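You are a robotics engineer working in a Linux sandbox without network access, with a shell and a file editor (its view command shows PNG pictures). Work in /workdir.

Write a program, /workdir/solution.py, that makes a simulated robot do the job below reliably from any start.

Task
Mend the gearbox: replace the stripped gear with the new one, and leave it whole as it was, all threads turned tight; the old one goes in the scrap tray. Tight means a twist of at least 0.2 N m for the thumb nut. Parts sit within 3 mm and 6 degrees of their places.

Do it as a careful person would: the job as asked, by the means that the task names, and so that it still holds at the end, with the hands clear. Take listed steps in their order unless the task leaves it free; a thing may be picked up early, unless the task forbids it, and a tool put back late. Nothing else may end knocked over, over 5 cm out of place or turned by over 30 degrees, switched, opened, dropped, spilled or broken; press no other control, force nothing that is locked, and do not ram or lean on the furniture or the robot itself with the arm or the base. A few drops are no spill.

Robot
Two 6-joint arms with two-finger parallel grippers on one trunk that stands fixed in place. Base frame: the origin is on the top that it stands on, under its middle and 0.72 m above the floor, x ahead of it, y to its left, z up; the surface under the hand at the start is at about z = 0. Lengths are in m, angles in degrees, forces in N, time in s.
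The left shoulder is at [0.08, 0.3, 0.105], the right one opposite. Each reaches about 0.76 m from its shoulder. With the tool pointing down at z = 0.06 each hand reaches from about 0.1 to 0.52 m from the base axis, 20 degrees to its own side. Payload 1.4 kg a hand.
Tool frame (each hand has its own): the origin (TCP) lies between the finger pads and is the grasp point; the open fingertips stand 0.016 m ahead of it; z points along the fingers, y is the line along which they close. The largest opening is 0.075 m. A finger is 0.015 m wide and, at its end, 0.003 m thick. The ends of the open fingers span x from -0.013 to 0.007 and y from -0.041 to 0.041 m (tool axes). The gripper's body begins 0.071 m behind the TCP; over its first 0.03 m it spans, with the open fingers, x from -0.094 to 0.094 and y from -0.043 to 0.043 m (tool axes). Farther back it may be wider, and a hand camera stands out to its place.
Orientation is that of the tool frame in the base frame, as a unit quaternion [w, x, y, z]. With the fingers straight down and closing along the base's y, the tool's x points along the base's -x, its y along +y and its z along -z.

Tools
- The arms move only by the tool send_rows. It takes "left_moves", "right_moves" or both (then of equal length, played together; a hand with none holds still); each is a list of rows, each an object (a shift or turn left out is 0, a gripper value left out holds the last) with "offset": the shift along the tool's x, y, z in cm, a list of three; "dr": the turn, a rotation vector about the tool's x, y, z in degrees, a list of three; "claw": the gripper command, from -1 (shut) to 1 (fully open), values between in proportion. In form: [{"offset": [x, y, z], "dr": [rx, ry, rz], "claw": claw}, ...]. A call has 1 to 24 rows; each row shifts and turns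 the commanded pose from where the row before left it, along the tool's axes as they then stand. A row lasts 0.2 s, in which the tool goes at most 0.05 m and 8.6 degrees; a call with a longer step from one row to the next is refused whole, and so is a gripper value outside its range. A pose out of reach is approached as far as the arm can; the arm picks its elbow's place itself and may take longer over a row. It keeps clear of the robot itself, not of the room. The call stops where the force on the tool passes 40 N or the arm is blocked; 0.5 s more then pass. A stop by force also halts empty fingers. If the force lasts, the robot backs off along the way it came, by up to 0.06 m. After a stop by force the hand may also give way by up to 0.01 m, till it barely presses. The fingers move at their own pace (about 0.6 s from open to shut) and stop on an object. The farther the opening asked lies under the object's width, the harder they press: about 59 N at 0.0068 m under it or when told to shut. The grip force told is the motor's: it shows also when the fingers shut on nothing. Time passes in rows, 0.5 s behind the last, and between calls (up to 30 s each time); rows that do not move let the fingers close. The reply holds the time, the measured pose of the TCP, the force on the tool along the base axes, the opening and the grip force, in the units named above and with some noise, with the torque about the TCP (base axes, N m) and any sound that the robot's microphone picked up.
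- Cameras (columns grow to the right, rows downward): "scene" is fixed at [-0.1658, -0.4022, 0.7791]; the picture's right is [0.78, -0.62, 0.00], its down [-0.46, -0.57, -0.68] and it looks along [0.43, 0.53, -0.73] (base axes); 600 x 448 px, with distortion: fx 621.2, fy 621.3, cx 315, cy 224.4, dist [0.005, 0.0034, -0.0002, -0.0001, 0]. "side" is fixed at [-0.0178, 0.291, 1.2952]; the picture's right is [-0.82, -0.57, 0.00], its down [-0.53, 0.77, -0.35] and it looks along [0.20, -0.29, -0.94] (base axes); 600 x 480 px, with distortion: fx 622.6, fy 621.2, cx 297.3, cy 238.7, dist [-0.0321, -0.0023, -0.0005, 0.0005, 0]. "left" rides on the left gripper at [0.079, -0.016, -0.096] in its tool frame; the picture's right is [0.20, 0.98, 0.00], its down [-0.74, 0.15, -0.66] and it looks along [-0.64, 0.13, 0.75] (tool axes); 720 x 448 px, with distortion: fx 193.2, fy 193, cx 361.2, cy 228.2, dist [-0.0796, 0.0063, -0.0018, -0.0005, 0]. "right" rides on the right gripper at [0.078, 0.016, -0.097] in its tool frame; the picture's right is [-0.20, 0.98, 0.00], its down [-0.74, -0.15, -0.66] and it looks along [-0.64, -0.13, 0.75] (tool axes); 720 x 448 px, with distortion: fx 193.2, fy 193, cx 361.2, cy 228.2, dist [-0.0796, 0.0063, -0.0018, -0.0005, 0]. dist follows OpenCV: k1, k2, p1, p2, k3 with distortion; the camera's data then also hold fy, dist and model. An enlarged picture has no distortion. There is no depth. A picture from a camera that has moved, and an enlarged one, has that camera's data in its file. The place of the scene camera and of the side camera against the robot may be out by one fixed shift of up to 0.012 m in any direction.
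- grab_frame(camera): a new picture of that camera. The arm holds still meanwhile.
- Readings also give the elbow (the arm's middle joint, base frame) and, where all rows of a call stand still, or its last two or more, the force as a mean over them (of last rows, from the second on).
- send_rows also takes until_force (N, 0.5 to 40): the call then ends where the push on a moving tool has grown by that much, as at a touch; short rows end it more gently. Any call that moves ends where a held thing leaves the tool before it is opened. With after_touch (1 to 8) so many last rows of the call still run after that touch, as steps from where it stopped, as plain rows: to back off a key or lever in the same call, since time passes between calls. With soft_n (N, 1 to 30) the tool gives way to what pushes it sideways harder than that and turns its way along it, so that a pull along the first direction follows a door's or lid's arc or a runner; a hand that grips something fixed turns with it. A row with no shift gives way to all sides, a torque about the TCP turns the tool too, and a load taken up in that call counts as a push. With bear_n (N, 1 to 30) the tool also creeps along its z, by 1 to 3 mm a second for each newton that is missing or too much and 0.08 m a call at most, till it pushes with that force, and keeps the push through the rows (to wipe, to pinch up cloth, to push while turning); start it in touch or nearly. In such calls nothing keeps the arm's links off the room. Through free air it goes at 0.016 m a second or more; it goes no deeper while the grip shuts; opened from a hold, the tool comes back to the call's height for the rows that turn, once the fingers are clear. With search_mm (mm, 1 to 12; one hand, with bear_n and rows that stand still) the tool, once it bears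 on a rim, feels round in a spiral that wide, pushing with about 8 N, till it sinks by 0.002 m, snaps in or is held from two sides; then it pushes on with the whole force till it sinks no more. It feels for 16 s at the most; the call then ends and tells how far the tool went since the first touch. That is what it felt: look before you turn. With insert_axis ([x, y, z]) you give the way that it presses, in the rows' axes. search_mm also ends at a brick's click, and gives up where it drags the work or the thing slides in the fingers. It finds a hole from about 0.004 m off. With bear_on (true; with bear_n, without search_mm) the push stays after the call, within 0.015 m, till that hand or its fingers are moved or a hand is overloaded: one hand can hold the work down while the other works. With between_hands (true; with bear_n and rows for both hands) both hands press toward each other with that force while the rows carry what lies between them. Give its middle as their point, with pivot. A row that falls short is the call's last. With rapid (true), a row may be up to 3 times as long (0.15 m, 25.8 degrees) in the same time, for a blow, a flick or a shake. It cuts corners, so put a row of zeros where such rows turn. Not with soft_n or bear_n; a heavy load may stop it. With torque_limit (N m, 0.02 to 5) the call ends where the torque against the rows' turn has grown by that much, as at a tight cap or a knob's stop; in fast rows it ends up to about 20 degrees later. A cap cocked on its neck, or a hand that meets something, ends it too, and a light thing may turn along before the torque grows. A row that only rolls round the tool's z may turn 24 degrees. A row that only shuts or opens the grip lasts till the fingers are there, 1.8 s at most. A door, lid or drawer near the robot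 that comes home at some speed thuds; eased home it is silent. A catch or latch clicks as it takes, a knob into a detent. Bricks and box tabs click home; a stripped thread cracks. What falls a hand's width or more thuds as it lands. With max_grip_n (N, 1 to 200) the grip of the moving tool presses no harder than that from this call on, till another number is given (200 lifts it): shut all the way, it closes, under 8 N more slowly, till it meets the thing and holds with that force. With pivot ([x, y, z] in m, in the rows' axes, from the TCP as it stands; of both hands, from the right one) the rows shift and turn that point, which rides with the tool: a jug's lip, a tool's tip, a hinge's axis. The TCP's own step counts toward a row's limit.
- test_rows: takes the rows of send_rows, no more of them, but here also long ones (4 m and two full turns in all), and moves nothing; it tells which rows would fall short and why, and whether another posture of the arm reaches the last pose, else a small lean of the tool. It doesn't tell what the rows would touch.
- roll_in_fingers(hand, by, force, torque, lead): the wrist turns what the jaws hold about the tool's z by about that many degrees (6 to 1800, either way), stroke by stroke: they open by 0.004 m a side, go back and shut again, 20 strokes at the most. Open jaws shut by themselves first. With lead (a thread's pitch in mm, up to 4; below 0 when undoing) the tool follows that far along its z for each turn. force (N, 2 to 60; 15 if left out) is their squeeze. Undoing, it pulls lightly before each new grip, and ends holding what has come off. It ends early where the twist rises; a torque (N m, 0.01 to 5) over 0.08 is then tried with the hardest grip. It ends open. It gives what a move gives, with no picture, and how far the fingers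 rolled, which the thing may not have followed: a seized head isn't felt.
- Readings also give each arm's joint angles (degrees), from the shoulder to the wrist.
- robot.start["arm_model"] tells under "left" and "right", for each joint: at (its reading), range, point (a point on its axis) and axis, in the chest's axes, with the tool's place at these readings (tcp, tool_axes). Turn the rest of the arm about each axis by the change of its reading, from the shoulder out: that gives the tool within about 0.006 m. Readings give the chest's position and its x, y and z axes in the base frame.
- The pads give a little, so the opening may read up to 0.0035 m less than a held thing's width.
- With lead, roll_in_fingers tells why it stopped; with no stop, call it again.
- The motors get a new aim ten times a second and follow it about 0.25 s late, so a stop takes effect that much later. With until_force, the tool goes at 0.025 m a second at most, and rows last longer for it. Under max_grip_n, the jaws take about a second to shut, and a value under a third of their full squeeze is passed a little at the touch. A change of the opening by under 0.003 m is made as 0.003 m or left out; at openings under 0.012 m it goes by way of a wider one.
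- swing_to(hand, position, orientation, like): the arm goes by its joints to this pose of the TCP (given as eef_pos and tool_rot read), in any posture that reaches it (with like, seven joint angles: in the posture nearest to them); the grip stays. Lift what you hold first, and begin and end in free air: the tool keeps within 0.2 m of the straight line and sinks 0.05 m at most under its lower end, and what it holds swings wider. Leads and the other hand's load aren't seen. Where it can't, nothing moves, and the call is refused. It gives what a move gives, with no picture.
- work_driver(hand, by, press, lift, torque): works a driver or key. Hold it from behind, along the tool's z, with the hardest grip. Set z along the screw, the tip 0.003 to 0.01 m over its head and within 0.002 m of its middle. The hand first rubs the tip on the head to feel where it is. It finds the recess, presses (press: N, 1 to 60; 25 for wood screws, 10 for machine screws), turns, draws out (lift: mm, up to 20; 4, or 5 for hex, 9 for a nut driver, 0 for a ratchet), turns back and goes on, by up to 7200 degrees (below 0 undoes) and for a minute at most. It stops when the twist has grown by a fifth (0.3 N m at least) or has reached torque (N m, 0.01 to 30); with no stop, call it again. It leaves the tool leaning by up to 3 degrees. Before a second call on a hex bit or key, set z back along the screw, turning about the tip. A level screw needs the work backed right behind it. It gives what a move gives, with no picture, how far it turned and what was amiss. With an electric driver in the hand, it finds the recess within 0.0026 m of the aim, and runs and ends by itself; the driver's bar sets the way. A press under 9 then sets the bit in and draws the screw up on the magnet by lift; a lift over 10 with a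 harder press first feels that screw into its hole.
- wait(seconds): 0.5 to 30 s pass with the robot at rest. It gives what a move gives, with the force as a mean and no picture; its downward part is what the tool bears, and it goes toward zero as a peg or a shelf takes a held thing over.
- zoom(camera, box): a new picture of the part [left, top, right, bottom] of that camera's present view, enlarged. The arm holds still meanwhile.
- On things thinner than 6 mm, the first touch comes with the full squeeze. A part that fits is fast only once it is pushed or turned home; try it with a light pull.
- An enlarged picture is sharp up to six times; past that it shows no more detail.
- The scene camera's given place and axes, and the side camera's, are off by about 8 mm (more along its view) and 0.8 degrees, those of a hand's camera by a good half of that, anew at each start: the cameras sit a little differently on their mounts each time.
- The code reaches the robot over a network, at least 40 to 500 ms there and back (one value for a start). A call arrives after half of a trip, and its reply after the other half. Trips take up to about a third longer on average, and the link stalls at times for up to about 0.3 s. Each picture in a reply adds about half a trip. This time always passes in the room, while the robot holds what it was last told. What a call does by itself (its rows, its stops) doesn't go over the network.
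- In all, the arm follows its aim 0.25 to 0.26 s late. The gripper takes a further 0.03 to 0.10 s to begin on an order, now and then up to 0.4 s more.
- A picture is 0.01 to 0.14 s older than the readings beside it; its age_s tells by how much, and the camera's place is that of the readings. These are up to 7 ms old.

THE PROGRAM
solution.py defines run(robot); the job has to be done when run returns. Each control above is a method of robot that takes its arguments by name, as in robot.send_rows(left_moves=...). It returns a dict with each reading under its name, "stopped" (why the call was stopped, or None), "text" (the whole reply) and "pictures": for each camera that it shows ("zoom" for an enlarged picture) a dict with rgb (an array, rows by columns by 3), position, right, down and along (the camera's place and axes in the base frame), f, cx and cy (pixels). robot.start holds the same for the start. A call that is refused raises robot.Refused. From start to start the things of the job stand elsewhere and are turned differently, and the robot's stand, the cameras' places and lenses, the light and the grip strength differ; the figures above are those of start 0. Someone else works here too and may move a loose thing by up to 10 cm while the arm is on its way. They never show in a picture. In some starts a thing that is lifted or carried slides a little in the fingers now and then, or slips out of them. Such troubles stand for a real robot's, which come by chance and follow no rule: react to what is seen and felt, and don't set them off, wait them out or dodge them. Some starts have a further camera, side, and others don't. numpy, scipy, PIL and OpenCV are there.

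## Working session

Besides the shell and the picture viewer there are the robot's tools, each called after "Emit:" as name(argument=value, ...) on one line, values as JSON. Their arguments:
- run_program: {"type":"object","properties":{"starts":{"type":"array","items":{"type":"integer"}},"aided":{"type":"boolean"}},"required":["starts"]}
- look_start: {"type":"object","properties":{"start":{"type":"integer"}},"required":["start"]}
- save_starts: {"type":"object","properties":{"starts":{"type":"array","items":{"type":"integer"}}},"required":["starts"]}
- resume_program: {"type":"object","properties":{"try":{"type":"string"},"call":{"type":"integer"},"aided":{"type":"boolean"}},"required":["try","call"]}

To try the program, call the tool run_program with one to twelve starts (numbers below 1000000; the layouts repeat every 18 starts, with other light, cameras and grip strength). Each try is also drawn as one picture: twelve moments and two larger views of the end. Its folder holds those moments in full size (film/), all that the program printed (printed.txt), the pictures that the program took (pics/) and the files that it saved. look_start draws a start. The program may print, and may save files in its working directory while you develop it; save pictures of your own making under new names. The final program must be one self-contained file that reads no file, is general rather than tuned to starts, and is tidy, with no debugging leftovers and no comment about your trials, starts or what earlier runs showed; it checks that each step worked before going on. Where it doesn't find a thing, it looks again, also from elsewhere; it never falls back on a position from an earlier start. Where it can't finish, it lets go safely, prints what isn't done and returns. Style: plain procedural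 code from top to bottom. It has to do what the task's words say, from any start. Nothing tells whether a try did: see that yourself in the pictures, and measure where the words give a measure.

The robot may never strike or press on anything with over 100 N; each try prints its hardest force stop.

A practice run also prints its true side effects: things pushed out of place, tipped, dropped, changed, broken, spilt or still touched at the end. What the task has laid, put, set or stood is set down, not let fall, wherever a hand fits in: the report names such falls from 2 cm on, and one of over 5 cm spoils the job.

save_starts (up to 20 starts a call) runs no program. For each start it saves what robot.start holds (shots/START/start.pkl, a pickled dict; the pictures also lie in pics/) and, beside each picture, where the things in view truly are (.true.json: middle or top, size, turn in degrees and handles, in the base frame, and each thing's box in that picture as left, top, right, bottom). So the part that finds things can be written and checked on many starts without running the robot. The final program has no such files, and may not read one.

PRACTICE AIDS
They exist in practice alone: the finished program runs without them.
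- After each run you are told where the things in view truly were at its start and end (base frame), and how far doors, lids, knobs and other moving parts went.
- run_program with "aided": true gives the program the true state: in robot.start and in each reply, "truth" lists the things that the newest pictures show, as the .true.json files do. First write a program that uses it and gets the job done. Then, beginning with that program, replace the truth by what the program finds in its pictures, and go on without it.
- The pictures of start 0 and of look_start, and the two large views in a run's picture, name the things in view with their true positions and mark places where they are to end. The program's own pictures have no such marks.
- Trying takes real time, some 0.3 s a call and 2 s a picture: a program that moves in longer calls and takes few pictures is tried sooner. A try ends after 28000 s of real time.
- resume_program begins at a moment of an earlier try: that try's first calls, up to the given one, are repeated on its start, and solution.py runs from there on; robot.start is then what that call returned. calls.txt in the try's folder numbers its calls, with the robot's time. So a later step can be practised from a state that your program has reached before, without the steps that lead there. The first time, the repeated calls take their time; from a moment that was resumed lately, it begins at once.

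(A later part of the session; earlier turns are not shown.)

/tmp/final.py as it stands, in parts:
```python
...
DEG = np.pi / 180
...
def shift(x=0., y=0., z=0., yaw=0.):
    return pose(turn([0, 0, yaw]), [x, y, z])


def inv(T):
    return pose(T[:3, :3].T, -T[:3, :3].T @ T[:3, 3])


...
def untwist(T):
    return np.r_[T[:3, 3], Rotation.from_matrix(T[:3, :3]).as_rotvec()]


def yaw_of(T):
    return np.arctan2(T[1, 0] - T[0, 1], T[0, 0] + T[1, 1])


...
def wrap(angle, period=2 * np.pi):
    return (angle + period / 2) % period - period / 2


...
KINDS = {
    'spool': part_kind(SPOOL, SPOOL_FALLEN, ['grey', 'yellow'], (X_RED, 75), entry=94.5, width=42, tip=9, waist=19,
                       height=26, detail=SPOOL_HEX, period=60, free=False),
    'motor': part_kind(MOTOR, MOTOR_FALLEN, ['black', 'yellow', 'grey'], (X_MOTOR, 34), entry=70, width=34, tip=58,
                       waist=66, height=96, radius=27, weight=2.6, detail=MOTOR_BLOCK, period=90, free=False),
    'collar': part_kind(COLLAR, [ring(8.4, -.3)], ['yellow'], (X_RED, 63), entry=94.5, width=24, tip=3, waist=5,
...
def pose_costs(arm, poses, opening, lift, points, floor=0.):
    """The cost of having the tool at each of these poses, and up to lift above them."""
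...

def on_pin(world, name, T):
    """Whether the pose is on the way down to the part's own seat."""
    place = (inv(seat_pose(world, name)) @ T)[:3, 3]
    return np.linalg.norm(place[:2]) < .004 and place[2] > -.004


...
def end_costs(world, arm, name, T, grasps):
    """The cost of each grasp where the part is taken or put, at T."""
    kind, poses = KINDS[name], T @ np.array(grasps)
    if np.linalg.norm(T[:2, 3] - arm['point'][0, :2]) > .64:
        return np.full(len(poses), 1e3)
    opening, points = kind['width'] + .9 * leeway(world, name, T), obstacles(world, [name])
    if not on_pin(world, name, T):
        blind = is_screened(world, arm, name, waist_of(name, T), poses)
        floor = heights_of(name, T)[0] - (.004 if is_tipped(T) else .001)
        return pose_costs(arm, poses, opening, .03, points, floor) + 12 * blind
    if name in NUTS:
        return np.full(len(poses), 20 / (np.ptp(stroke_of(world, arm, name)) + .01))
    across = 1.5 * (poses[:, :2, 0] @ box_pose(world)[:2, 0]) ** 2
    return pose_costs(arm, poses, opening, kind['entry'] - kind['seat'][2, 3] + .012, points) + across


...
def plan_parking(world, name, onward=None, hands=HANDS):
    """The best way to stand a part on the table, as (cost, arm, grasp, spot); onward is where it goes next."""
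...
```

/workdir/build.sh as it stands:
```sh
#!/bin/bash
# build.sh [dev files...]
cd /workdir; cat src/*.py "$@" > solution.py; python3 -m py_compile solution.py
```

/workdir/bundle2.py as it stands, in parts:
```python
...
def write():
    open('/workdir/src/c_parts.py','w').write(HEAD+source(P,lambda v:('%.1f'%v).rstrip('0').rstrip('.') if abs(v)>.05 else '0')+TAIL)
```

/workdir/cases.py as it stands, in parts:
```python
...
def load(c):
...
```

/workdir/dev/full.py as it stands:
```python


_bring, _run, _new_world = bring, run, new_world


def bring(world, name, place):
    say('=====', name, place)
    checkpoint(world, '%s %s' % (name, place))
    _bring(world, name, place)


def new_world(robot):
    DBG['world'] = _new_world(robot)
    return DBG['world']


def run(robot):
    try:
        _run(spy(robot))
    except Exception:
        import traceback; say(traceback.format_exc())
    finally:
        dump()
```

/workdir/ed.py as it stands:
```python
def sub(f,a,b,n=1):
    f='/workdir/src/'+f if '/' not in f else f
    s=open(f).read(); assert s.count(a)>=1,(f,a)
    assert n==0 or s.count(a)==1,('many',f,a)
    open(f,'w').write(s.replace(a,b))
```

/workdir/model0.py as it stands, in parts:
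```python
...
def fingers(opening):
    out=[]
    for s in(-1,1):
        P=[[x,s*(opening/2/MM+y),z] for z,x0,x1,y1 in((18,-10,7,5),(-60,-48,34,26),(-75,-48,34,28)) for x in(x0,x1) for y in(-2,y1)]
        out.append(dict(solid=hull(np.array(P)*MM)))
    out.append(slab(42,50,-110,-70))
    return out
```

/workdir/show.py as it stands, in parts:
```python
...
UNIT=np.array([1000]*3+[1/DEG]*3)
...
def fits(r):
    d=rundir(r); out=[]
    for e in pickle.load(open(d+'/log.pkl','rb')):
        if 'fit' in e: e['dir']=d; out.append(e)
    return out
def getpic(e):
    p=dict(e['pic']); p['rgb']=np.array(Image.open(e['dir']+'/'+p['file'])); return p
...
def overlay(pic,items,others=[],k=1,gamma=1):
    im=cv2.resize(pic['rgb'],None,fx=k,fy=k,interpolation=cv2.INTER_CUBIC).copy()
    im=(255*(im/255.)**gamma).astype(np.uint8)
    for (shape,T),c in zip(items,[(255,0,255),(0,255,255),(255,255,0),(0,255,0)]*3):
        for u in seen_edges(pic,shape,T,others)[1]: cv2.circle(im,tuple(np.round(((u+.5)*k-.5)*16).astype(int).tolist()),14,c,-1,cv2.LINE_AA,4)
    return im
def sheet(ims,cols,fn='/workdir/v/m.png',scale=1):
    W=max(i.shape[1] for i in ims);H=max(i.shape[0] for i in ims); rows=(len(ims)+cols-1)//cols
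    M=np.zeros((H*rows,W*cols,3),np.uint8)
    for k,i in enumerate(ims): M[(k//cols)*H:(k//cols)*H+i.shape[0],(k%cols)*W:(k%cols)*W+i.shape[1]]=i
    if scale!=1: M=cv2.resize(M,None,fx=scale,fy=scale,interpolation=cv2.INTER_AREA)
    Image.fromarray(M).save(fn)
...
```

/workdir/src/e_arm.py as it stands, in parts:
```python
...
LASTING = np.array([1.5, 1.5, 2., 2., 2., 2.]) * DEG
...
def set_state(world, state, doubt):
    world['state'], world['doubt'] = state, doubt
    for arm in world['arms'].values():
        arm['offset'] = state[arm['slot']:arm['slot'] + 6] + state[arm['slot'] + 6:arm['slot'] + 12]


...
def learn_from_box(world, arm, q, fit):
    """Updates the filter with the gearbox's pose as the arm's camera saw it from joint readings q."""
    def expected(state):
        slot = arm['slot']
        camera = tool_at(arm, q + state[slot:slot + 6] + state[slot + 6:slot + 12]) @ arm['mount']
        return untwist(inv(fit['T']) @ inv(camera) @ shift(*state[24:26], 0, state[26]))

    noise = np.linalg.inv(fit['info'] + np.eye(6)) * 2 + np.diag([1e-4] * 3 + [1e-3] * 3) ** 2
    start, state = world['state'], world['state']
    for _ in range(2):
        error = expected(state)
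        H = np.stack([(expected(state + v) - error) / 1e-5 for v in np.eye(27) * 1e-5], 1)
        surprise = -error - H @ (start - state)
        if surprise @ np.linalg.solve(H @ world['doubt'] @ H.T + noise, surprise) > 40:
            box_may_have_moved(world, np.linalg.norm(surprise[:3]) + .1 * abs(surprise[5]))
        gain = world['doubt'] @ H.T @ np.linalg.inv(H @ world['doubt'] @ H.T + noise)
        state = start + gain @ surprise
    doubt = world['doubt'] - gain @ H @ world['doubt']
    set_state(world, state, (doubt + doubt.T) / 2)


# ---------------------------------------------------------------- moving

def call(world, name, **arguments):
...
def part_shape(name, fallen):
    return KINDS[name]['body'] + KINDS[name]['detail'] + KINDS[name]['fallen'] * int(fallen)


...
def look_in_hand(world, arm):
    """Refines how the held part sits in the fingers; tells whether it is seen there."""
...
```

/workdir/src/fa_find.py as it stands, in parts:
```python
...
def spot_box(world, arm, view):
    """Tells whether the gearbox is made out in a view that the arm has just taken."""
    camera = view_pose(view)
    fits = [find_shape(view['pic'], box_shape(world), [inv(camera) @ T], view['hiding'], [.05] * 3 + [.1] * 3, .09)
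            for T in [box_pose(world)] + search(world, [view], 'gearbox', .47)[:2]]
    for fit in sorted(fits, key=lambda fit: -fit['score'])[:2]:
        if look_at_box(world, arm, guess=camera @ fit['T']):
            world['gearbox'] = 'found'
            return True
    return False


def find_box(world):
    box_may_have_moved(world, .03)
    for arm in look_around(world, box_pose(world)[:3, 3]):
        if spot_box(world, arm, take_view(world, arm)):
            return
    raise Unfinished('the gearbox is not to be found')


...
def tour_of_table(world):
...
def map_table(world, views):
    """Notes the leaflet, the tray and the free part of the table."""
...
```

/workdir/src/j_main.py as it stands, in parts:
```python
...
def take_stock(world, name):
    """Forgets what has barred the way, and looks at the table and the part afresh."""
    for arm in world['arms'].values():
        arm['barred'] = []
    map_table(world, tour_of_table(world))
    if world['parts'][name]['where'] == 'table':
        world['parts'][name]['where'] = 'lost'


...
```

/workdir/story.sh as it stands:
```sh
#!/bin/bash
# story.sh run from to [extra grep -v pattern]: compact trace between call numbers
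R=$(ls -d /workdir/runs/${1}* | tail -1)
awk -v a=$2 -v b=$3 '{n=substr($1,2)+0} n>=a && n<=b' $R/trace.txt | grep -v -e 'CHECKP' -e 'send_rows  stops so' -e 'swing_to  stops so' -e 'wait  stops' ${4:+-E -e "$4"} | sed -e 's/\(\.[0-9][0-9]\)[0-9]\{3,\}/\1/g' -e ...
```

```bash
cd /workdir && python3 - <<'EOF'
from ed import sub
sub('e_arm.py','''    """Updates the filter with the gearbox's pose as the arm's camera saw it from joint readings q."""''',
'''    """Updates the filter with the gearbox's pose as the arm's camera saw it from joint readings q.

    Tells whether that pose is believable: it is not where the readings would have to be far out."""''')
sub('e_arm.py','''        state = start + gain @ surprise
    doubt = world['doubt'] - gain @ H @ world['doubt']
    set_state(world, state, (doubt + doubt.T) / 2)
''','''        state = start + gain @ surprise
    if np.linalg.norm(state[arm['slot']:arm['slot'] + 6] / LASTING) > 7:
        return False
    doubt = world['doubt'] - gain @ H @ world['doubt']
    set_state(world, state, (doubt + doubt.T) / 2)
    return True
''')
sub('fa_find.py','''key=lambda fit: -fit['score'])[:2]:
        if look_at_box''','''key=lambda fit: -fit['score'] * fit['good'])[:2]:
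        if look_at_box''')
sub('j_main.py','''    map_table(world, tour_of_table(world))
    if''','''    find_box(world)
    map_table(world, tour_of_table(world))
    if''')
EOF
sed -n 385,396p src/e_arm.py; ./story.sh 056_start308 212 285 'travel|fit look_at_box' | head -50
```

```text
            break
        around = fit['T'] if attempt else expected
        guesses = [shift(*around[:3, 3] * farther) @ around @ shift(yaw=angle * DEG)
                   for farther, angle in ((0, -6), (0, 6), (-.04, 0), (.04, 0), (-.08, 0), (.08, 0))]
        other = find_shape(pic, shape, guesses, others, [.02] * 3 + [.1] * 3, .03)
        if other['good'] > 1.05 * fit['good']:
            fit, trusted = other, False
        elif attempt or trusted:
            break
    if not (trusted or fit['share'] > .53) or fit['good'] < 80:
        return False
    learn_from_box(world, arm, arm['q'], fit)
[215] pull 3.73 [ 0. 0.5 -2.4]
[216] draw nut by the motor 0.011 [-0.37 -0.33 20.11 0.12 0.18 -0.02] [-0.3 0.2 -1. ]
[217] fit look_in_hand:nut by the motor p217 share 0.84 good 84 [ 0.46 -0.44 -1.04 0.23 0.61 -10.67]
[219] send_rows stopped in row 10 (left hand): the held thing left the tool; the commanded pose is now the measured one stopped in row 10 (l
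[219] SETBACK the nut by the motor has left the fingers
[226] spot nut by the motor p226 0.47 [292. 56.]
[229] spot nut by the motor p229 0.56 [296. 56.]
[229] spot nut by the motor p229 0.12 [220. 64.]
[230] fit fit_any_way:nut by the motor p230 share 0.57 good 103 [ 0.06 0.06 -0.17 0.08 0.01 -0.03]
[230] fit fit_any_way:nut by the motor p230 share 0.59 good 107 [ 0.02 0.17 -0.44 -0.08 0.6 0.13]
[230] fit fit_any_way:nut by the motor p230 share 0.30 good 74 [-0.34 -0.01 -5.95 -2.44 -1.49 0.3 ]
[230] fit fit_any_way:nut by the motor p230 share 0.28 good 68 [-0. -0.42 -5.1 -2.32 -1.77 -0.1 ]
[230] fit fit_any_way:nut by the motor p230 share 0.58 good 106 [ 0.52 0.25 -1.59 -2.53 -3.73 -1.57]
[230] fit fit_any_way:nut by the motor p230 share 0.58 good 106 [-0.16 0.61 -1.56 -0.58 0.05 -1.61]
[230] fit fit_any_way:nut by the motor p230 share 0.28 good 68 [-0.67 0.02 -4.36 -0.31 3.66 1.53]
[230] fit fit_any_way:nut by the motor p230 share 0.29 good 71 [ 0.14 0.2 -3.74 1.47 -0.73 1.55]
[230] fit fit_any_way:nut by the motor p230 share 0.31 good 76 [ 0.26 -0.07 -0.69 1.24 -0.41 0.31]
[230] fit fit_any_way:nut by the motor p230 share 0.31 good 75 [ 0.47 -0.27 -0.73 0.15 -1.44 0.31]
[230] fit fit_any_way:nut by the motor p230 share 0.56 good 102 [-0.37 0.13 -5.57 2.06 -1.26 -0.31]
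[230] fit fit_any_way:nut by the motor p230 share 0.57 good 103 [-0.66 -0.27 -5.72 0.66 -0.3 -0.2 ]
[230] fit fit_any_way:nut by the motor p230 share 0.28 good 50 [ 0.33 0.37 -0.2 2.56 -1.54 1.14]
[230] fit fit_any_way:nut by the motor p230 share 0.18 good 38 [ 2.98 -0.16 -3.75 -0.3 -1.4 2.77]
[230] fit fit_any_way:nut by the motor p230 share 0.24 good 58 [-0.99 0.21 -4.32 0.29 5.13 -0.48]
[230] fit fit_any_way:nut by the motor p230 share 0.18 good 40 [-1.31 -0.05 -0.42 -0.23 3.12 -3.85]
[230] fit fit_any_way:nut by the motor p230 share 0.29 good 56 [ 0.2 -0.26 0.04 -1.1 -0.79 -0.04]
[230] fit fit_any_way:nut by the motor p230 share 0.56 good 102 [-3.6 -0.69 -7.13 0.9 -0.45 1.49]
[230] fit fit_any_way:nut by the motor p230 share 0.25 good 60 [ 0.2 0.48 -3.46 2.54 0.02 1.05]
[230] fit fit_any_way:nut by the motor p230 share 0.31 good 75 [-0.9 0.68 1.17 0.81 -1.25 -1.44]
[230] any way nut by the motor p230 tilt 1 share 0.59 merit 55 low -0 clear 70 colour 0.82 [298.75 57.57 -0.07]
[230] any way nut by the motor p230 tilt 178 share 0.31 merit 4 low 6 clear 69 colour 0.83 [297.76 56.78 20.67]
[230] FOUND nut by the motor [298.75 57.57 -0.07] 0.60 0.58 55.34
[230] PARK nut by the motor left 5.06 [372. 176.] 0.0
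[232] lag 0.0259 2.83
[233] fit look_at_part:nut by the motor p233 share 0.72 good 86 [-0.51 -0.88 0.44 -0.18 0.16 -0.2 ]
[233] reach nut by the motor 0.0259 [ 0.94 1.08 -15.9 -0.24 0.24 0.07]
[234] lag 0.0259 1.59
[235] fit look_at_part:nut by the motor p235 share 0.75 good 89 [-0.16 -0.25 -0.76 -0.34 0.1 -0.01]
[235] reach nut by the motor 0.0259 [ 1.4 0.31 -0.61 -0.12 0.32 0.07]
[236] lag 0 1.02
[237] fit look_at_part:nut by the motor p237 share 0.78 good 93 [ 0.64 0.86 -0.67 -0.17 0.12 0.09]
[237] reach nut by the motor 0 [ 1.95 0.19 -1.03 -0.08 0.31 -0.01]
[239] grip 0.0295
[240] SETBACK the fingers have not closed on the nut by the motor
[247] spot nut by the motor p247 0.64 [300. 60.]
[250] spot nut by the motor p250 0.57 [300. 60.]
[250] spot nut by the motor p250 0.15 [220. 52.]
[251] fit fit_any_way:nut by the motor p251 share 0.60 good 109 [ 0.01 0.17 -0.17 0.51 0.14 0.16]
[251] fit fit_any_way:nut by the motor p251 share 0.59 good 108 [-0.09 0.11 -0.16 0.19 0.78 0.12]
[251] fit fit_any_way:nut by the motor p251 share 0.31 good 76 [-0.1 -0.01 -5.8 -2.07 -2.14 0.16]
[251] fit fit_any_way:nut by the motor p251 share 0.32 good 78 [ 0.05 -0.09 -5.77 -2.39 -2.54 0.19]
```

```bash
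cd /workdir && ./story.sh 056_start310 836 912 'travel|fit look_at_box' | head -60; cat t30.py
```

```text
[836] fit look_at_part:motor p836 share 0.64 good 200 [ 0.41 1.09 -1.04 -0.27 1. -0.26]
[836] reach motor 0.0508 [ 0.16 0.65 -9.32 -0.27 -0.27 -0.05]
[837] lag 0.0508 1.39
[838] fit look_at_part:motor p838 share 0.65 good 202 [ 0.35 0.55 0.36 -0.38 0.97 0.09]
[838] reach motor 0.0508 [-0.77 0.82 0.45 -0.3 -0.15 -0.12]
[839] lag 0 1.21
[840] fit look_at_part:motor p840 share 0.68 good 212 [-0.11 0.69 -0.09 -0.28 0.92 0.05]
[840] reach motor 0 [-0.4 0.2 0.58 -0.36 -0.31 -0.1 ]
[843] fit look_in_hand:motor p843 share 0.36 good 73 [-0.52 2.65 0.3 1.02 0.16 2.3 ]
[843] fit look_in_hand:motor p843 share 0.41 good 81 [-0.63 3.43 -0.45 1.78 0.52 2.34]
[843] fit look_in_hand:motor p843 share 0.42 good 98 [-2.63 -1.73 -0.6 -0.58 1.2 0.94]
[843] fit look_in_hand:motor p843 share 0.22 good 43 [ 1.46 5.22 4.4 0.23 -0.69 -0.87]
[843] fit look_in_hand:motor p843 share 0.32 good 72 [ 0.55 2.91 3.41 0.88 -0.78 1.17]
[843] fit look_in_hand:motor p843 share 0.44 good 99 [-2.35 -1.16 3.08 -0.57 1.18 0.89]
[843] fit look_in_hand:motor p843 share 0.27 good 58 [-1.67 1.69 -2.18 0.34 1.28 1.06]
[847] fit look_in_hand:motor p847 share 0.39 good 92 [-2.03 -0.09 0.65 0.13 1.25 1.12]
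[847] fit look_in_hand:motor p847 share 0.39 good 92 [-2.05 -0.11 0.75 0.14 1.25 1.15]
[847] fit look_in_hand:motor p847 share 0.32 good 71 [ 1.43 -2.07 -0.52 -1.82 0.65 38.27]
[847] fit look_in_hand:motor p847 share 0.36 good 79 [ 0.52 3.07 4. 1.77 -0.62 1.07]
[847] fit look_in_hand:motor p847 share 0.32 good 76 [-4.13 -3.16 -2. -1.11 1.74 1.16]
[847] fit look_in_hand:motor p847 share 0.31 good 64 [ 1.42 1.14 2.03 1.3 -1.06 -26.86]
[847] fit look_in_hand:motor p847 share 0.31 good 71 [-1.28 -0.25 -2.74 -1.18 0.62 0.63]
[847] SETBACK the motor is not seen in the fingers
[850] fit look_in_hand:motor p850 share 0.39 good 91 [-0.3 -0.07 0.23 0.03 0.16 0.25]
[850] fit look_in_hand:motor p850 share 0.40 good 91 [-0.3 -0.06 0.21 0.03 0.16 0.27]
[850] fit look_in_hand:motor p850 share 0.31 good 76 [-2.45 -5.9 -4.27 -2.17 0.75 -0.25]
[850] fit look_in_hand:motor p850 share 0.33 good 67 [0.72 3.71 1.63 1.28 0.26 1.95]
[850] fit look_in_hand:motor p850 share 0.34 good 81 [-4.11 -3.17 -1.37 -0.99 1.56 1.09]
[850] fit look_in_hand:motor p850 share 0.32 good 68 [ 1.44 1.08 2.5 1.36 -1.16 -26.85]
[850] fit look_in_hand:motor p850 share 0.34 good 78 [-1.3 -0.57 -2.78 -1.62 0.71 0.8 ]
[854] fit look_in_hand:motor p854 share 0.34 good 78 [ 0.27 0.52 0.28 0.52 -0.31 -1.55]
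[854] fit look_in_hand:motor p854 share 0.32 good 72 [ 0.13 0.72 1.3 0.88 -0.46 -0.72]
[854] fit look_in_hand:motor p854 share 0.30 good 74 [-1.36 -5.27 -2.35 -1.56 -0.33 0.47]
[854] fit look_in_hand:motor p854 share 0.37 good 71 [ 0.87 3.7 -0.87 0.6 0.85 1.59]
[854] fit look_in_hand:motor p854 share 0.35 good 81 [ 0.84 1.59 3.51 0.74 -0.44 0.3 ]
[854] fit look_in_hand:motor p854 share 0.29 good 74 [-0.79 -3.88 -1.28 -1.1 -0.5 0.86]
[854] fit look_in_hand:motor p854 share 0.29 good 56 [ 1.74 4.41 1.63 0.58 0.65 -0.55]
[856] down 0.003 21.19 [-0.2 2.9 11.8]
[856] SETBACK something is under the motor
[859] fit look_in_hand:motor p859 share 0.32 good 73 [ 0.56 1.38 -0.06 1.2 -0.59 -0.1 ]
[859] fit look_in_hand:motor p859 share 0.33 good 75 [ 0.96 1.97 -0.19 1.57 -0.79 -1.1 ]
[859] fit look_in_hand:motor p859 share 0.30 good 67 [ 0.75 -1.73 2.63 -1.14 -0.56 -6.27]
[859] fit look_in_hand:motor p859 share 0.35 good 72 [ 1.82 3.9 2.86 1.78 -1.16 1.77]
[859] fit look_in_hand:motor p859 share 0.31 good 70 [ 0.15 0.11 0.91 -0.66 0.45 -0.61]
[859] fit look_in_hand:motor p859 share 0.31 good 70 [ 2.57 -0.48 0.33 -2.21 0. 39.63]
[859] fit look_in_hand:motor p859 share 0.26 good 59 [-1.54 1.2 1.51 1.4 0.99 1.84]
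[862] fit look_in_hand:motor p862 share 0.39 good 90 [ 0.44 0.55 -2.11 0.2 -0.13 1.2 ]
[862] fit look_in_hand:motor p862 share 0.41 good 94 [ 0.68 1.68 -0.45 1.35 -0.68 2.07]
[862] fit look_in_hand:motor p862 share 0.34 good 83 [-1.89 -5.56 -2.55 -2.59 0.46 1.76]
[862] fit look_in_hand:motor p862 share 0.29 good 64 [ 2.93 -0.75 1.96 -0. -1.35 1.82]
[862] fit look_in_hand:motor p862 share 0.39 good 87 [0.74 1.28 0.49 0.09 0.07 1.29]
[862] fit look_in_hand:motor p862 share 0.33 good 80 [-0.64 -3.73 -1.02 -1.58 -0.47 1.27]
[862] fit look_in_hand:motor p862 share 0.34 good 66 [ 2.52 6.72 3.46 2.65 -0.26 1.99]
[864] down 0.003 19.88 [ 1.3 3.4 14.7]
[864] SETBACK something is under the motor
[867] fit look_in_hand:motor p867 share 0.36 good 79 [ 0.85 2.52 -0.09 1.03 0.12 0.66]
[867] fit look_in_hand:motor p867 share 0.39 good 85 [ 1.19 2.8 -0.25 1.24 -0.14 0.4 ]
[867] fit look_in_hand:motor p867 share 0.35 good 79 [-0.09 -2.52 -0.31 -1.55 0.02 1.17]
[867] fit look_in_hand:motor p867 share 0.26 good 59 [ 3.78 3.43 1.15 2.7 -1.21 -0.51]
[867] fit look_in_hand:motor p867 share 0.37 good 80 [ 1.46 3.51 2.99 1.27 -0.09 0.46]
import pickle,sys,glob,numpy as np
np.set_printoptions(precision=2,suppress=True,linewidth=220)
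R=glob.glob('runs/%s*'%sys.argv[1])[-1]; a,b=int(sys.argv[2]),int(sys.argv[3]); hand=sys.argv[4]; nm=sys.argv[5] if len(sys.argv)>5 else None
for e in pickle.load(open(R+'/log.pkl','rb')):
    if 'reply' in e and a<=e['n']<=b:
        r=e['reply']
        tr=[(t['name'],np.array(t['centre'])*1000, t.get('tilt')) for t in r.get('truth') or [] if nm and nm in t['name']]
        if hand+'_eef_pos' in r:
            k=e['args']; rows=k.get(hand+'_moves')
            print(e['n'],e['call'],len(rows) if rows else '',np.array(r[hand+'_eef_pos'])*1000,np.array(r[hand+'_joint angles'])[[0,1,3,4,5,6]],'op %.1f'%(r[hand+'_opening']*1000),np.array(r[hand+'_contact_force']),r['stopped'] or '')
        else: print(e['n'],e['call'],tr)
```

```bash
cd /workdir && python3 - <<'EOF'
from ed import sub
sub('e_arm.py','''    learn_from_box(world, arm, arm['q'], fit)
    return True
''','''    return learn_from_box(world, arm, arm['q'], fit)
''')
EOF
python3 t30.py 056_start310 840 848 left motor | cut -c1-170; python3 t30.py 056_start310 840 848 right motor | cut -c1-170 | grep -v zoom; python3 show.py 056_start310 840 843 847 862; ./story.sh 056_start310 868 912 'travel|fit |lag' | head -30
```

```text
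840 zoom [('winch motor', array([ 160., -479.,   48.]), 0)]
841 send_rows  [192.8 396.3 176.4] [-36.4 -14.2 104.9  87.6  88.3  -4.7] op 30.4 [0.8 0.7 0.2] 
842 send_rows  [192.8 396.3 176.4] [-36.4 -14.2 104.9  87.6  88.3  -4.7] op 30.4 [ 0.6  0.  -0.6] 
843 zoom [('winch motor', array([ 158., -476.,   51.]), 1)]
844 swing_to  [192.8 396.3 176.4] [-36.4 -14.2 104.9  87.6  88.3  -4.7] op 30.4 [-0.3 -0.3  0. ] 
845 send_rows  [192.8 396.4 176.4] [-36.4 -14.2 104.9  87.6  88.3  -4.7] op 30.4 [-0.5  0.   0.7] 
846 send_rows  [192.8 396.3 176.4] [-36.4 -14.2 104.9  87.6  88.3  -4.7] op 30.4 [ 0.6 -0.4 -1. ] 
847 zoom [('winch motor', array([ 302., -107.,  108.]), 7)]
848 swing_to  [192.8 396.3 176.4] [-36.4 -14.2 104.9  87.6  88.3  -4.7] op 30.4 [-0.1 -0.4  0.4] 
841 send_rows 1 [ 153.2 -487.9   73.8] [ -51.9  -18.2  131.6   64.2   89.8 -101.8] op 33.3 [-1.4 -0.7  2.2] 
842 send_rows 4 [ 151.9 -488.1   97. ] [ -51.8  -19.5  127.3   69.3   90.3 -101.7] op 33.3 [-0.6  1.6 -4.8] 
844 swing_to  [ 151.9 -488.    96.9] [ -52.   -19.4  127.2   69.4   90.1 -101.8] op 33.3 [-0.5  0.4 -2.7] 
845 send_rows 24 [305.  -99.9 168.1] [31.9 16.7 75.9 86.4 85.9 40.2] op 33.3 [-4.7 -2.9 -5.8] 
846 send_rows 1 [ 303.3 -101.3  152.6] [32.2 19.  76.9 86.7 86.5 40.2] op 33.3 [4.1 0.9 0.7] 
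848 swing_to  [ 305.1 -101.5  152. ] [32.1 19.1 76.9 86.3 86.6 40.1] op 33.3 [-0.5  0.5 -1.3] 
[872] down 0.003 19.28 [ 0.8 4.2 20.3]
[876] SETBACK the motor is not where it was
[882] spot motor p882 0.46 [ 304. -412.]
[882] spot motor p882 0.21 [ 276. -400.]
[882] spot motor p882 0.16 [ 248. -412.]
[883] any way motor p883 tilt 0 share 0.65 merit 104 low -1 clear 77 colour 0.47 [ 252.2 -407.98 -0.95]
[883] any way motor p883 tilt 176 share 0.39 merit 21 low -2 clear 75 colour 0.37 [ 251.71 -410.37 91.83]
[883] FOUND motor [ 252.2 -407.98 -0.95] 0.43 0.64 104.28
[883] MOVE motor box right 2.62 0.0
[886] reach motor 0.0508 [-1.7 -0.8 -0.35 0.26 0.06 0.11]
[888] reach motor 0 [ 1.55 0.95 1.05 -0.1 -0.04 -0.07]
[896] line up motor [ 1.81 1.61 44.26 0.11 0.22 -0.53]
[898] line up motor [-0.03 0.29 40.18 -0.01 -0.08 0.07]
[899] lower 30.17 [ 0.78 -0.19 29.08 -0.22 -0.16 -0.16] [ 2.5 2.6 -1.2]
[900] lower 19.07 [ 0.68 -0.05 17.59 -0.26 -0.16 -0.16] [ 1.4 2.8 -1.2]
[901] lower 7.59 [ 0.43 0.38 6.98 -0.17 -0.1 -0.17] [ 0.3 0.4 -1.2]
[902] lower -3.0 [ 0.31 0.26 1.11 -0.04 -0.16 -0.07] [3. 1.8 4.7]
[903] bear 6.0 [ 1.14 0.09 0.23 -0.15 -0.26 -0.05] [-0.8 0.2 4.8]
[904] bear 10.0 [ 1.1 0.37 -0.4 -0.13 -0.26 -0.07] [0.4 0.9 9.5]
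[905] bear 14.0 [ 1.34 0.33 -0.88 -0.12 -0.32 -0.06] [ 0.3 1.5 14.2]
[906] send_rows heard: snap
[906] bear 18.0 [ 1.19 -0.13 -2.43 -0.25 -0.26 -0.07] [-1.1 1.1 17.2]
[907] bear 18.0 [-0.01 -0.71 0.46 -0.23 0.12 -0.11] [-1.2 1.1 -4.4]
```

View /workdir/v/m.png

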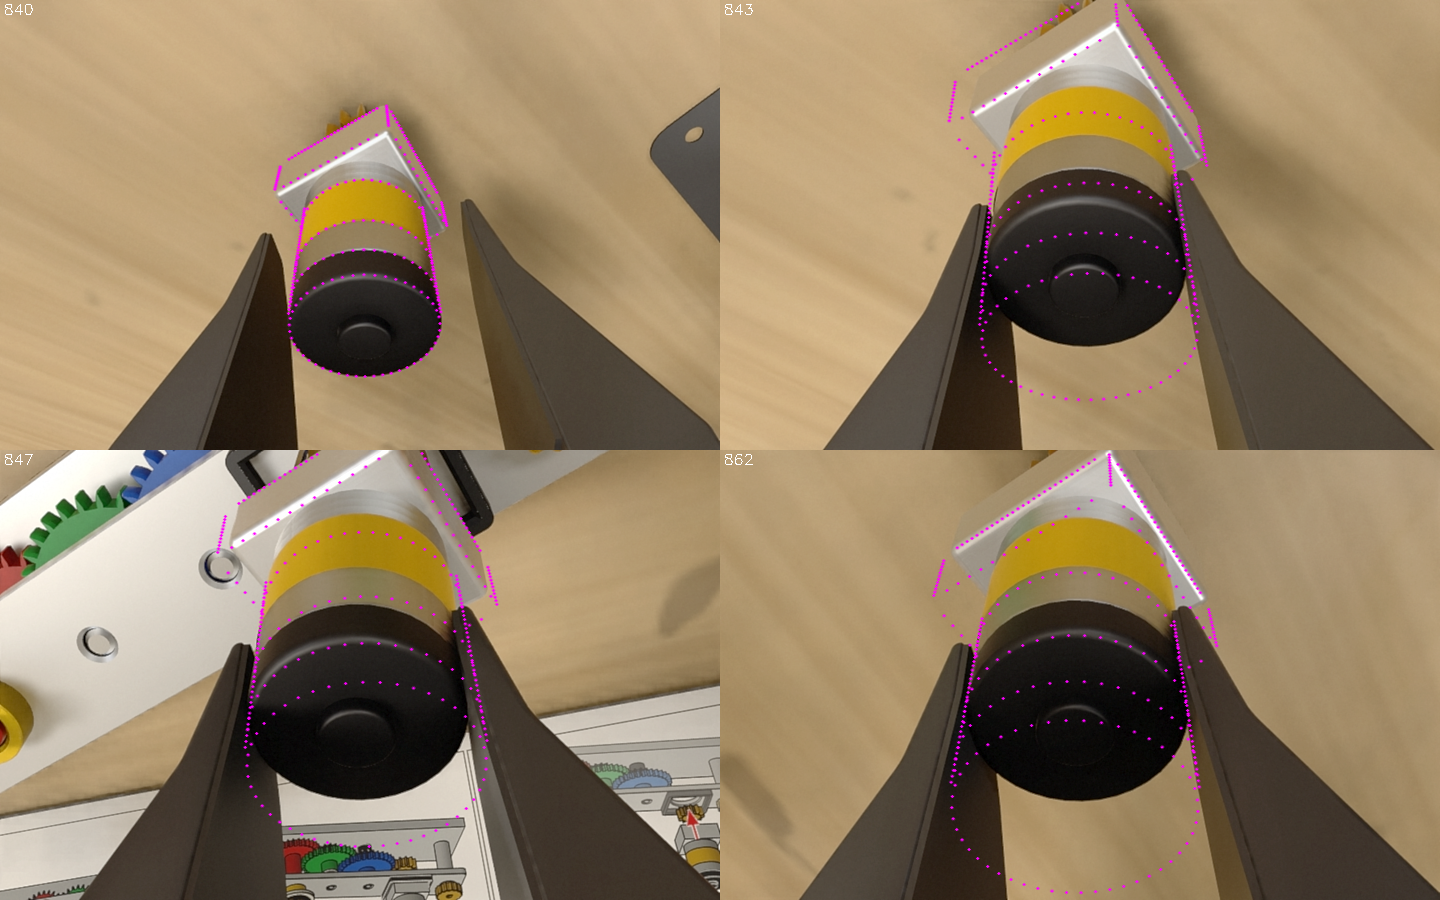

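```bash
cd /workdir && cat > t43.py <<'EOF'
import sys,glob,pickle,numpy as np
# t43.py run name : moments at which a thing's true place changed
np.set_printoptions(precision=0,suppress=True)
for d in sorted(glob.glob('runs/%s*'%sys.argv[1])):
    try: L=pickle.load(open(d+'/log.pkl','rb'))
    except Exception: continue
    last={}
    for e in L:
        for t in (e.get('reply') or {}).get('truth') or []:
            if t['name'] in sys.argv[2:] and 'centre' in t:
                c=np.array(t['centre'])*1000
                if t['name'] in last and np.linalg.norm(c-last[t['name']][1])>2: print(d[-12:],t['name'],last[t['name']][0],last[t['name']][1],'->',e['n'],c,t.get('yaw'))
                last[t['name']]=(e['n'],c)
EOF
python3 t43.py '0[45]' 'scrap tray' leaflet; ./story.sh 056_start308 251 290 'travel|fit ' | head -24; grep -n "def look_in_hand" -A18 src/e_arm.py | tail -12
```

```text
041_start220 leaflet 343 [ 515. -109.  133.] -> 344 [ 533. -112.  133.] -90.0
041_start220 leaflet 367 [ 533. -112.  133.] -> 368 [ 547. -114.  133.] -87.0
041_start220 leaflet 374 [ 547. -114.  133.] -> 375 [ 584. -111.  133.] -82.0
041_start223 scrap tray 339 [324. 260.  15.] -> 340 [349. 248.  15.] -94.0
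046_start243 scrap tray 496 [324. 260.  15.] -> 497 [326. 264.  15.] -88.0
046_start245 leaflet 101 [552.  -3. 133.] -> 102 [554.  -2. 133.] -81.0
046_start247 leaflet 136 [ 498. -153.  133.] -> 137 [ 501. -152.  133.] -91.0
046_start247 leaflet 200 [ 501. -152.  133.] -> 201 [ 527. -170.  133.] -97.0
056_start308 scrap tray 218 [379.  45.  15.] -> 219 [384.  40.  15.] -137.0
056_start308 scrap tray 238 [384.  40.  15.] -> 239 [384.  45.  16.] -133.0
056_start308 scrap tray 239 [384.  45.  16.] -> 240 [388.  42.  15.] -133.0
056_start308 scrap tray 240 [388.  42.  15.] -> 241 [392.  39.  15.] -132.0
056_start308 scrap tray 256 [392.  39.  15.] -> 257 [393.  35.  15.] -132.0
056_start308 scrap tray 257 [393.  35.  15.] -> 258 [395.  33.  15.] -131.0
056_start308 scrap tray 265 [395.  33.  15.] -> 266 [397.  32.  15.] -131.0
[251] any way nut by the motor p251 tilt 1 share 0.60 merit 58 low 0 clear 71 colour 0.90 [299.52 59.27 0.25]
[251] any way nut by the motor p251 tilt 179 share 0.32 merit 8 low 6 clear 70 colour 0.91 [298.88 58.5 20.65]
[251] FOUND nut by the motor [299.52 59.27 0.25] 0.89 0.59 57.78
[251] PARK nut by the motor left 5.03 [372. 176.] 0.0
[253] lag 0.0259 1.42
[254] reach nut by the motor 0.0259 [-1.05 0.91 -9.26 -0.17 0.15 -0.01]
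[255] lag 0.0259 1.34
[256] reach nut by the motor 0.0259 [ 0.88 -0.41 -2.03 0.18 -0.02 0.2 ]
[257] lag 0 23.58
[257] SETBACK the left hand does not get to the nut by the motor
[260] PARK nut by the motor left 5.10 [372. 176.] 0.0
[262] lag 0.0259 1.65
[263] reach nut by the motor 0.0259 [ -1.73 0.06 -44.97 0.07 0.5 0.21]
[264] lag 0.0259 1.66
[265] reach nut by the motor 0.0259 [ 0.67 0.2 -0.99 -0.11 0.42 -0.02]
[266] lag 0 5.54
[267] reach nut by the motor 0 [ 2.31 -0.82 -5.78 -0.08 0.31 -0.11]
[268] lag 0 4.63
[269] reach nut by the motor 0 [ 2.7 -1.37 -4.17 -0.07 0.31 -0.1 ]
[270] lag 0 4.59
[271] reach nut by the motor 0 [ 2.73 -1.41 -3.94 -0.05 0.32 -0.04]
[272] lag 0 4.04
[273] reach nut by the motor 0 [ 2.77 -1.45 -3.66 0.03 0.27 0.09]
[282] down 0.003 -1.37 [ 0.1 -0.2 4.7]
425-    if fit['share'] < .6:
426-        slid = [inv(arm['mount']) @ twist([0, 0, z, 0, angle * DEG, 0]) @ part['in hand']
427-                for z in (0, .004) for angle in (0, -8, 8)]
428-        fits = [fit_part(pic, name, T, others, [.004] * 3 + [6 * DEG] * 2 + [.3], .008, fallen) for T in slid]
429-        fit = max(fits + [dict(fit, score=fit['score'] + .05)], key=lambda fit: fit['score'])
430-    if fit['share'] < (.33 if fallen else .4):
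431-        return False
432-    part['in hand'] = arm['mount'] @ fit['T']
433-    return True
434-
435-
436-def upright(T):
```

```bash
cd /workdir && python3 - <<'EOF'
from ed import sub
sub('e_arm.py','''                for z in (0, .004) for angle in (0, -8, 8)]''','''                for z in np.arange(0, KINDS[name]['height'] - KINDS[name]['tip'], .005) for angle in (0, -8, 8)]''')
EOF
cat > t44.py <<'EOF'
import sys,glob,pickle,numpy as np,time
exec(open('show.py').read().split("if __name__")[0])
say=lambda *a:None
out=[]
for d in sorted(glob.glob('runs/05[0-6]*')):
    cks=sorted(glob.glob(d+'/ck*.pkl'),key=lambda f:int(f.split('ck')[-1][:-4]))
    if not cks or '303' in d: continue
    w=pickle.load(open(cks[0],'rb')); L=pickle.load(open(d+'/log.pkl','rb'))
    t=[t for e in L[:120] for t in (e.get('reply') or {}).get('truth') or [] if t['name']=='scrap tray' and 'centre' in t][0]
    out.append((np.linalg.norm(w['tray'][:2,3]-t['centre'][:2])*1000,wrap(yaw_of(w['tray'])-t['yaw']*DEG,np.pi)/DEG,d[-3:]))
print(t); print(' '.join('%s:%.0f/%.0f'%(d,a,b) for a,b,d in sorted(out)[::-1]))
F=fits('056_start310'); ims=[]
for n in (843,847,862):
    e=[e for e in F if e['pic']['n']==n][0]; a=dict(e['arms']['right']); pic=getpic(e)
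    zoom_on=lambda *k:pic
    w={'parts':{'motor':{'in hand':e['inhand']['motor']}}}; t0=time.time()
    ok=look_in_hand(w,a); T=inv(a['mount'])@w['parts']['motor']['in hand']
    print(n,ok,untwist(inv(e['inhand']['motor'])@w['parts']['motor']['in hand'])*UNIT,time.time()-t0)
    ims.append(overlay(pic,[(part_shape('motor',False),T)]))
sheet(ims,3,scale=.6)
EOF
python3 t44.py
```

```text
Traceback (most recent call last):
  File "/workdir/t44.py", line 9, in <module>
    t=[t for e in L[:120] for t in (e.get('reply') or {}).get('truth') or [] if t['name']=='scrap tray' and 'centre' in t][0]
      ~~~~~~~~~~~~~~~~~~~~~~~~~~~~~~~~~~~~~~~~~~~~~~~~~~~~~~~~~~~~~~~~~~~~~~~~~~~~~~~~~~~~~~~~~~~~~~~~~~~~~~~~~~~~~~~~~~~~^^^
IndexError: list index out of range
```

View /workdir/v/m.png

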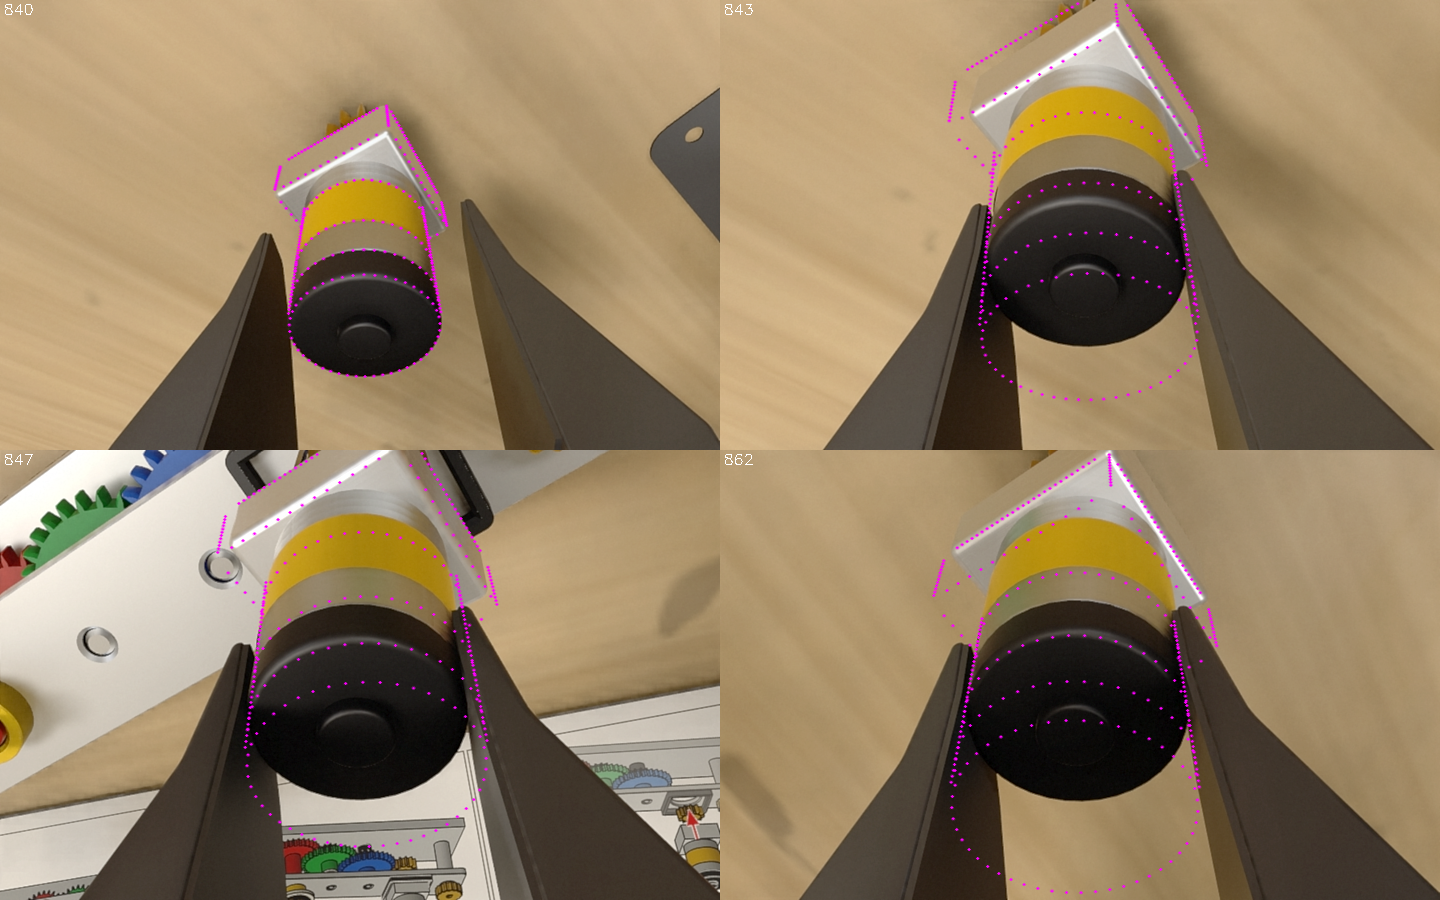

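```bash
cd /workdir && python3 - <<'EOF'
s=open('t44.py').read()
s=s.replace("""if t['name']=='scrap tray' and 'centre' in t][0]""","""if t['name']=='scrap tray' and 'centre' in t]
    if not t: continue
    t=t0=t[0]""").replace("print(t);","print(t0);")
open('t44.py','w').write(s)
EOF
python3 t44.py
```

```text
{'name': 'scrap tray', 'centre': [0.324, 0.16, 0.015], 'size': [0.15, 0.11, 0.03], 'yaw': -87.0, 'tilt': 0, 'foot_top_z': [0.0, 0.03]}
304:23/3 286:20/3 283:20/3 300:18/-3 309:17/3 291:17/3 273:17/3 284:17/-3 276:17/-3 298:16/3 280:16/3 297:14/3 282:14/-3 305:14/3 307:14/-3 302:13/-3 299:12/-3 265:12/3 289:10/-3 306:9/1 295:9/3 277:9/3 294:9/-3 281:9/-3 292:9/-3 274:9/-3 301:8/3 279:8/-3 290:7/0 272:7/0 275:6/-3 310:6/-3 296:5/2 278:5/2 288:5/1 285:4/-3 308:3/0 293:3/-3
843 True [ -2.54   3.64 -20.23   0.88   2.19   2.51] 2.723165512084961
847 True [ -4.06  -6.68 -18.82  -6.05   3.91   1.69] 2.692796230316162
862 True [ -2.59  -3.25 -18.89  -3.52   2.81   2.53] 2.6769332885742188
```

View /workdir/v/m.png

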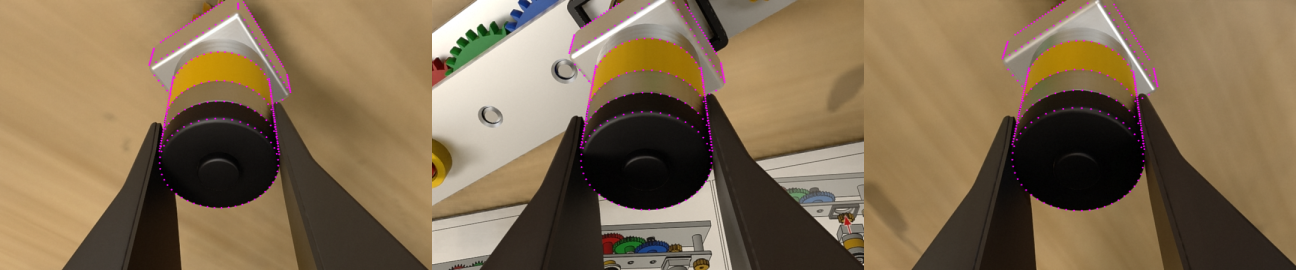

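```bash
cd /workdir && python3 show.py 056_start308 233 237 254 273 && cp v/m.png v/m2.png && python3 t44.py >/dev/null
```

```text
(no output)
```

View /workdir/v/m2.png

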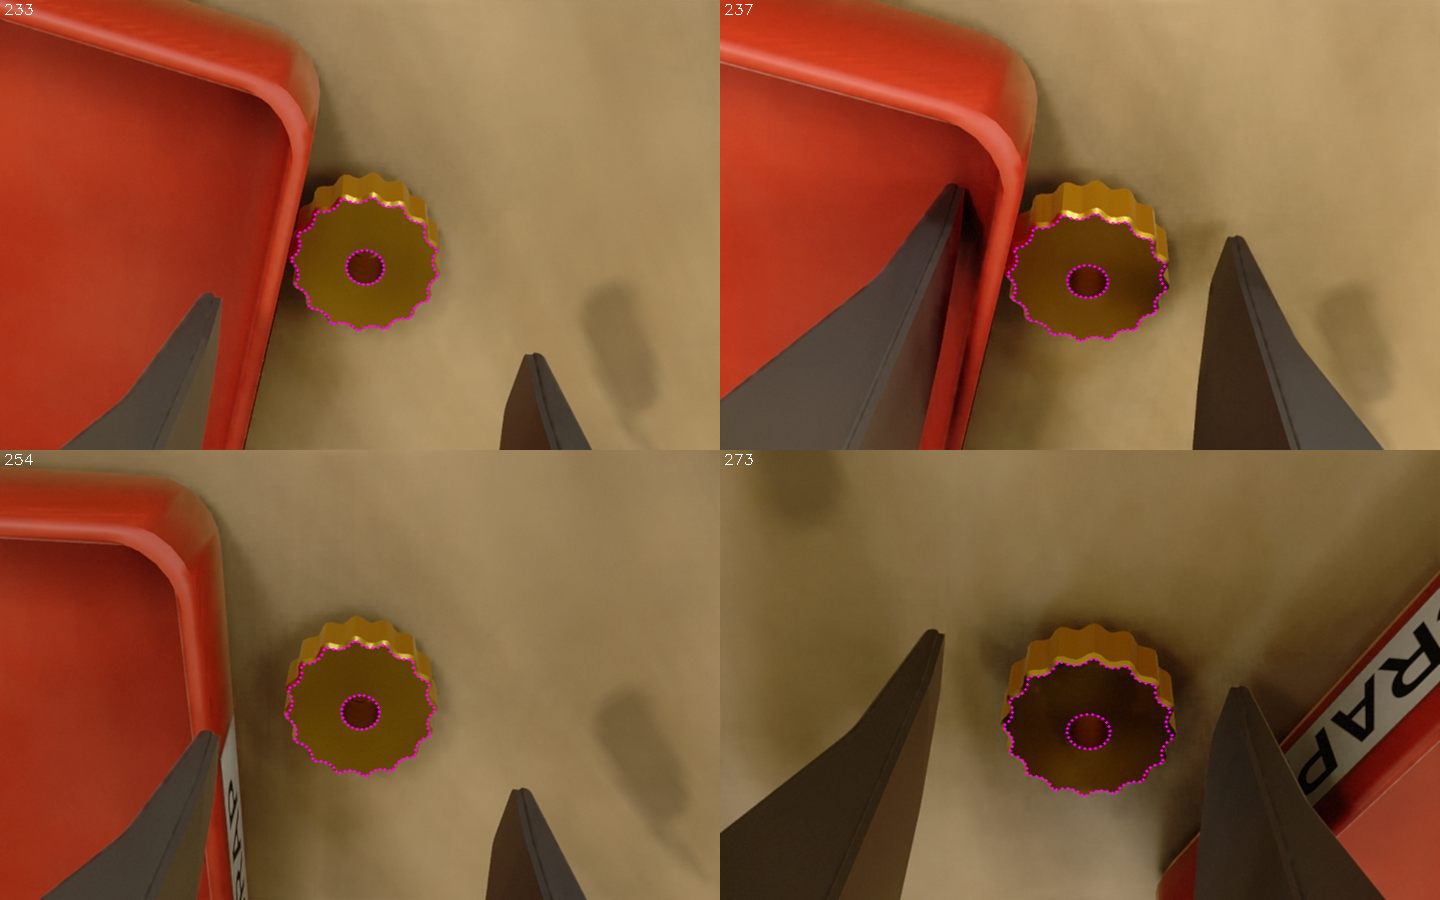

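```bash
cd /workdir && python3 - <<'EOF'
from ed import sub
sub('f_plan.py','''        return pose_costs(arm, poses, opening, .03, points, floor) + 12 * blind
''','''        return pose_costs(arm, poses, opening, .03, points, floor) + 12 * blind + 30 * pinches(poses, opening, points)
''')
sub('f_plan.py','''def on_pin(world''','''def pinches(poses, opening, points):
    """At which of these tool poses some of the points lie between the fingers."""
    near = points[np.linalg.norm(points - poses[0, :3, 3], axis=1) < opening + .04]
    local = (near - poses[:, None, :3, 3]) @ poses[:, :3, :3]
    return (np.abs(local) < [.008, opening / 2, .016]).all(2).any(1)


def on_pin(world''')
EOF
cat > t45.py <<'EOF'
import sys,glob,pickle,numpy as np,time
exec(open('show.py').read().split("if __name__")[0])
say=lambda *a:None
cks=sorted(glob.glob('runs/056_start308/ck*.pkl'),key=lambda f:int(f.split('ck')[-1][:-4]))
w=pickle.load(open([c for c in cks if int(c.split('ck')[-1][:-4])<219][-1],'rb'))
n='nut by the motor'; w['parts'][n].update(where='table',T=shift(.29875,.05757,0))
for f in (pinches,lambda p,o,q:np.zeros(len(p))):
    pinches=f; t=time.time()
    c,a,g,s=plan_parking(w,n); T=w['parts'][n]['T']@g
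    print(c,a['hand'],'closing dir',np.degrees(np.arctan2(T[1,1],T[0,1]))%180,'z',T[:3,2],time.time()-t)
EOF
python3 t45.py; python3 final.py /tmp/x.py
```

```text
35.06104377285231 left closing dir 120.00000000000001 z [ 0.  0. -1.] 2.9723286628723145
5.06104377285231 left closing dir 120.00000000000001 z [ 0.  0. -1.] 1.4412710666656494
unused globals set()
unused in match_look {'score'}
2396 lines
```

```bash
cd /workdir; mkdir -p old/v12 && cp src/*.py old/v12/ && ./build.sh dev/debug.py dev/full.py
```

```text
(no output)
```

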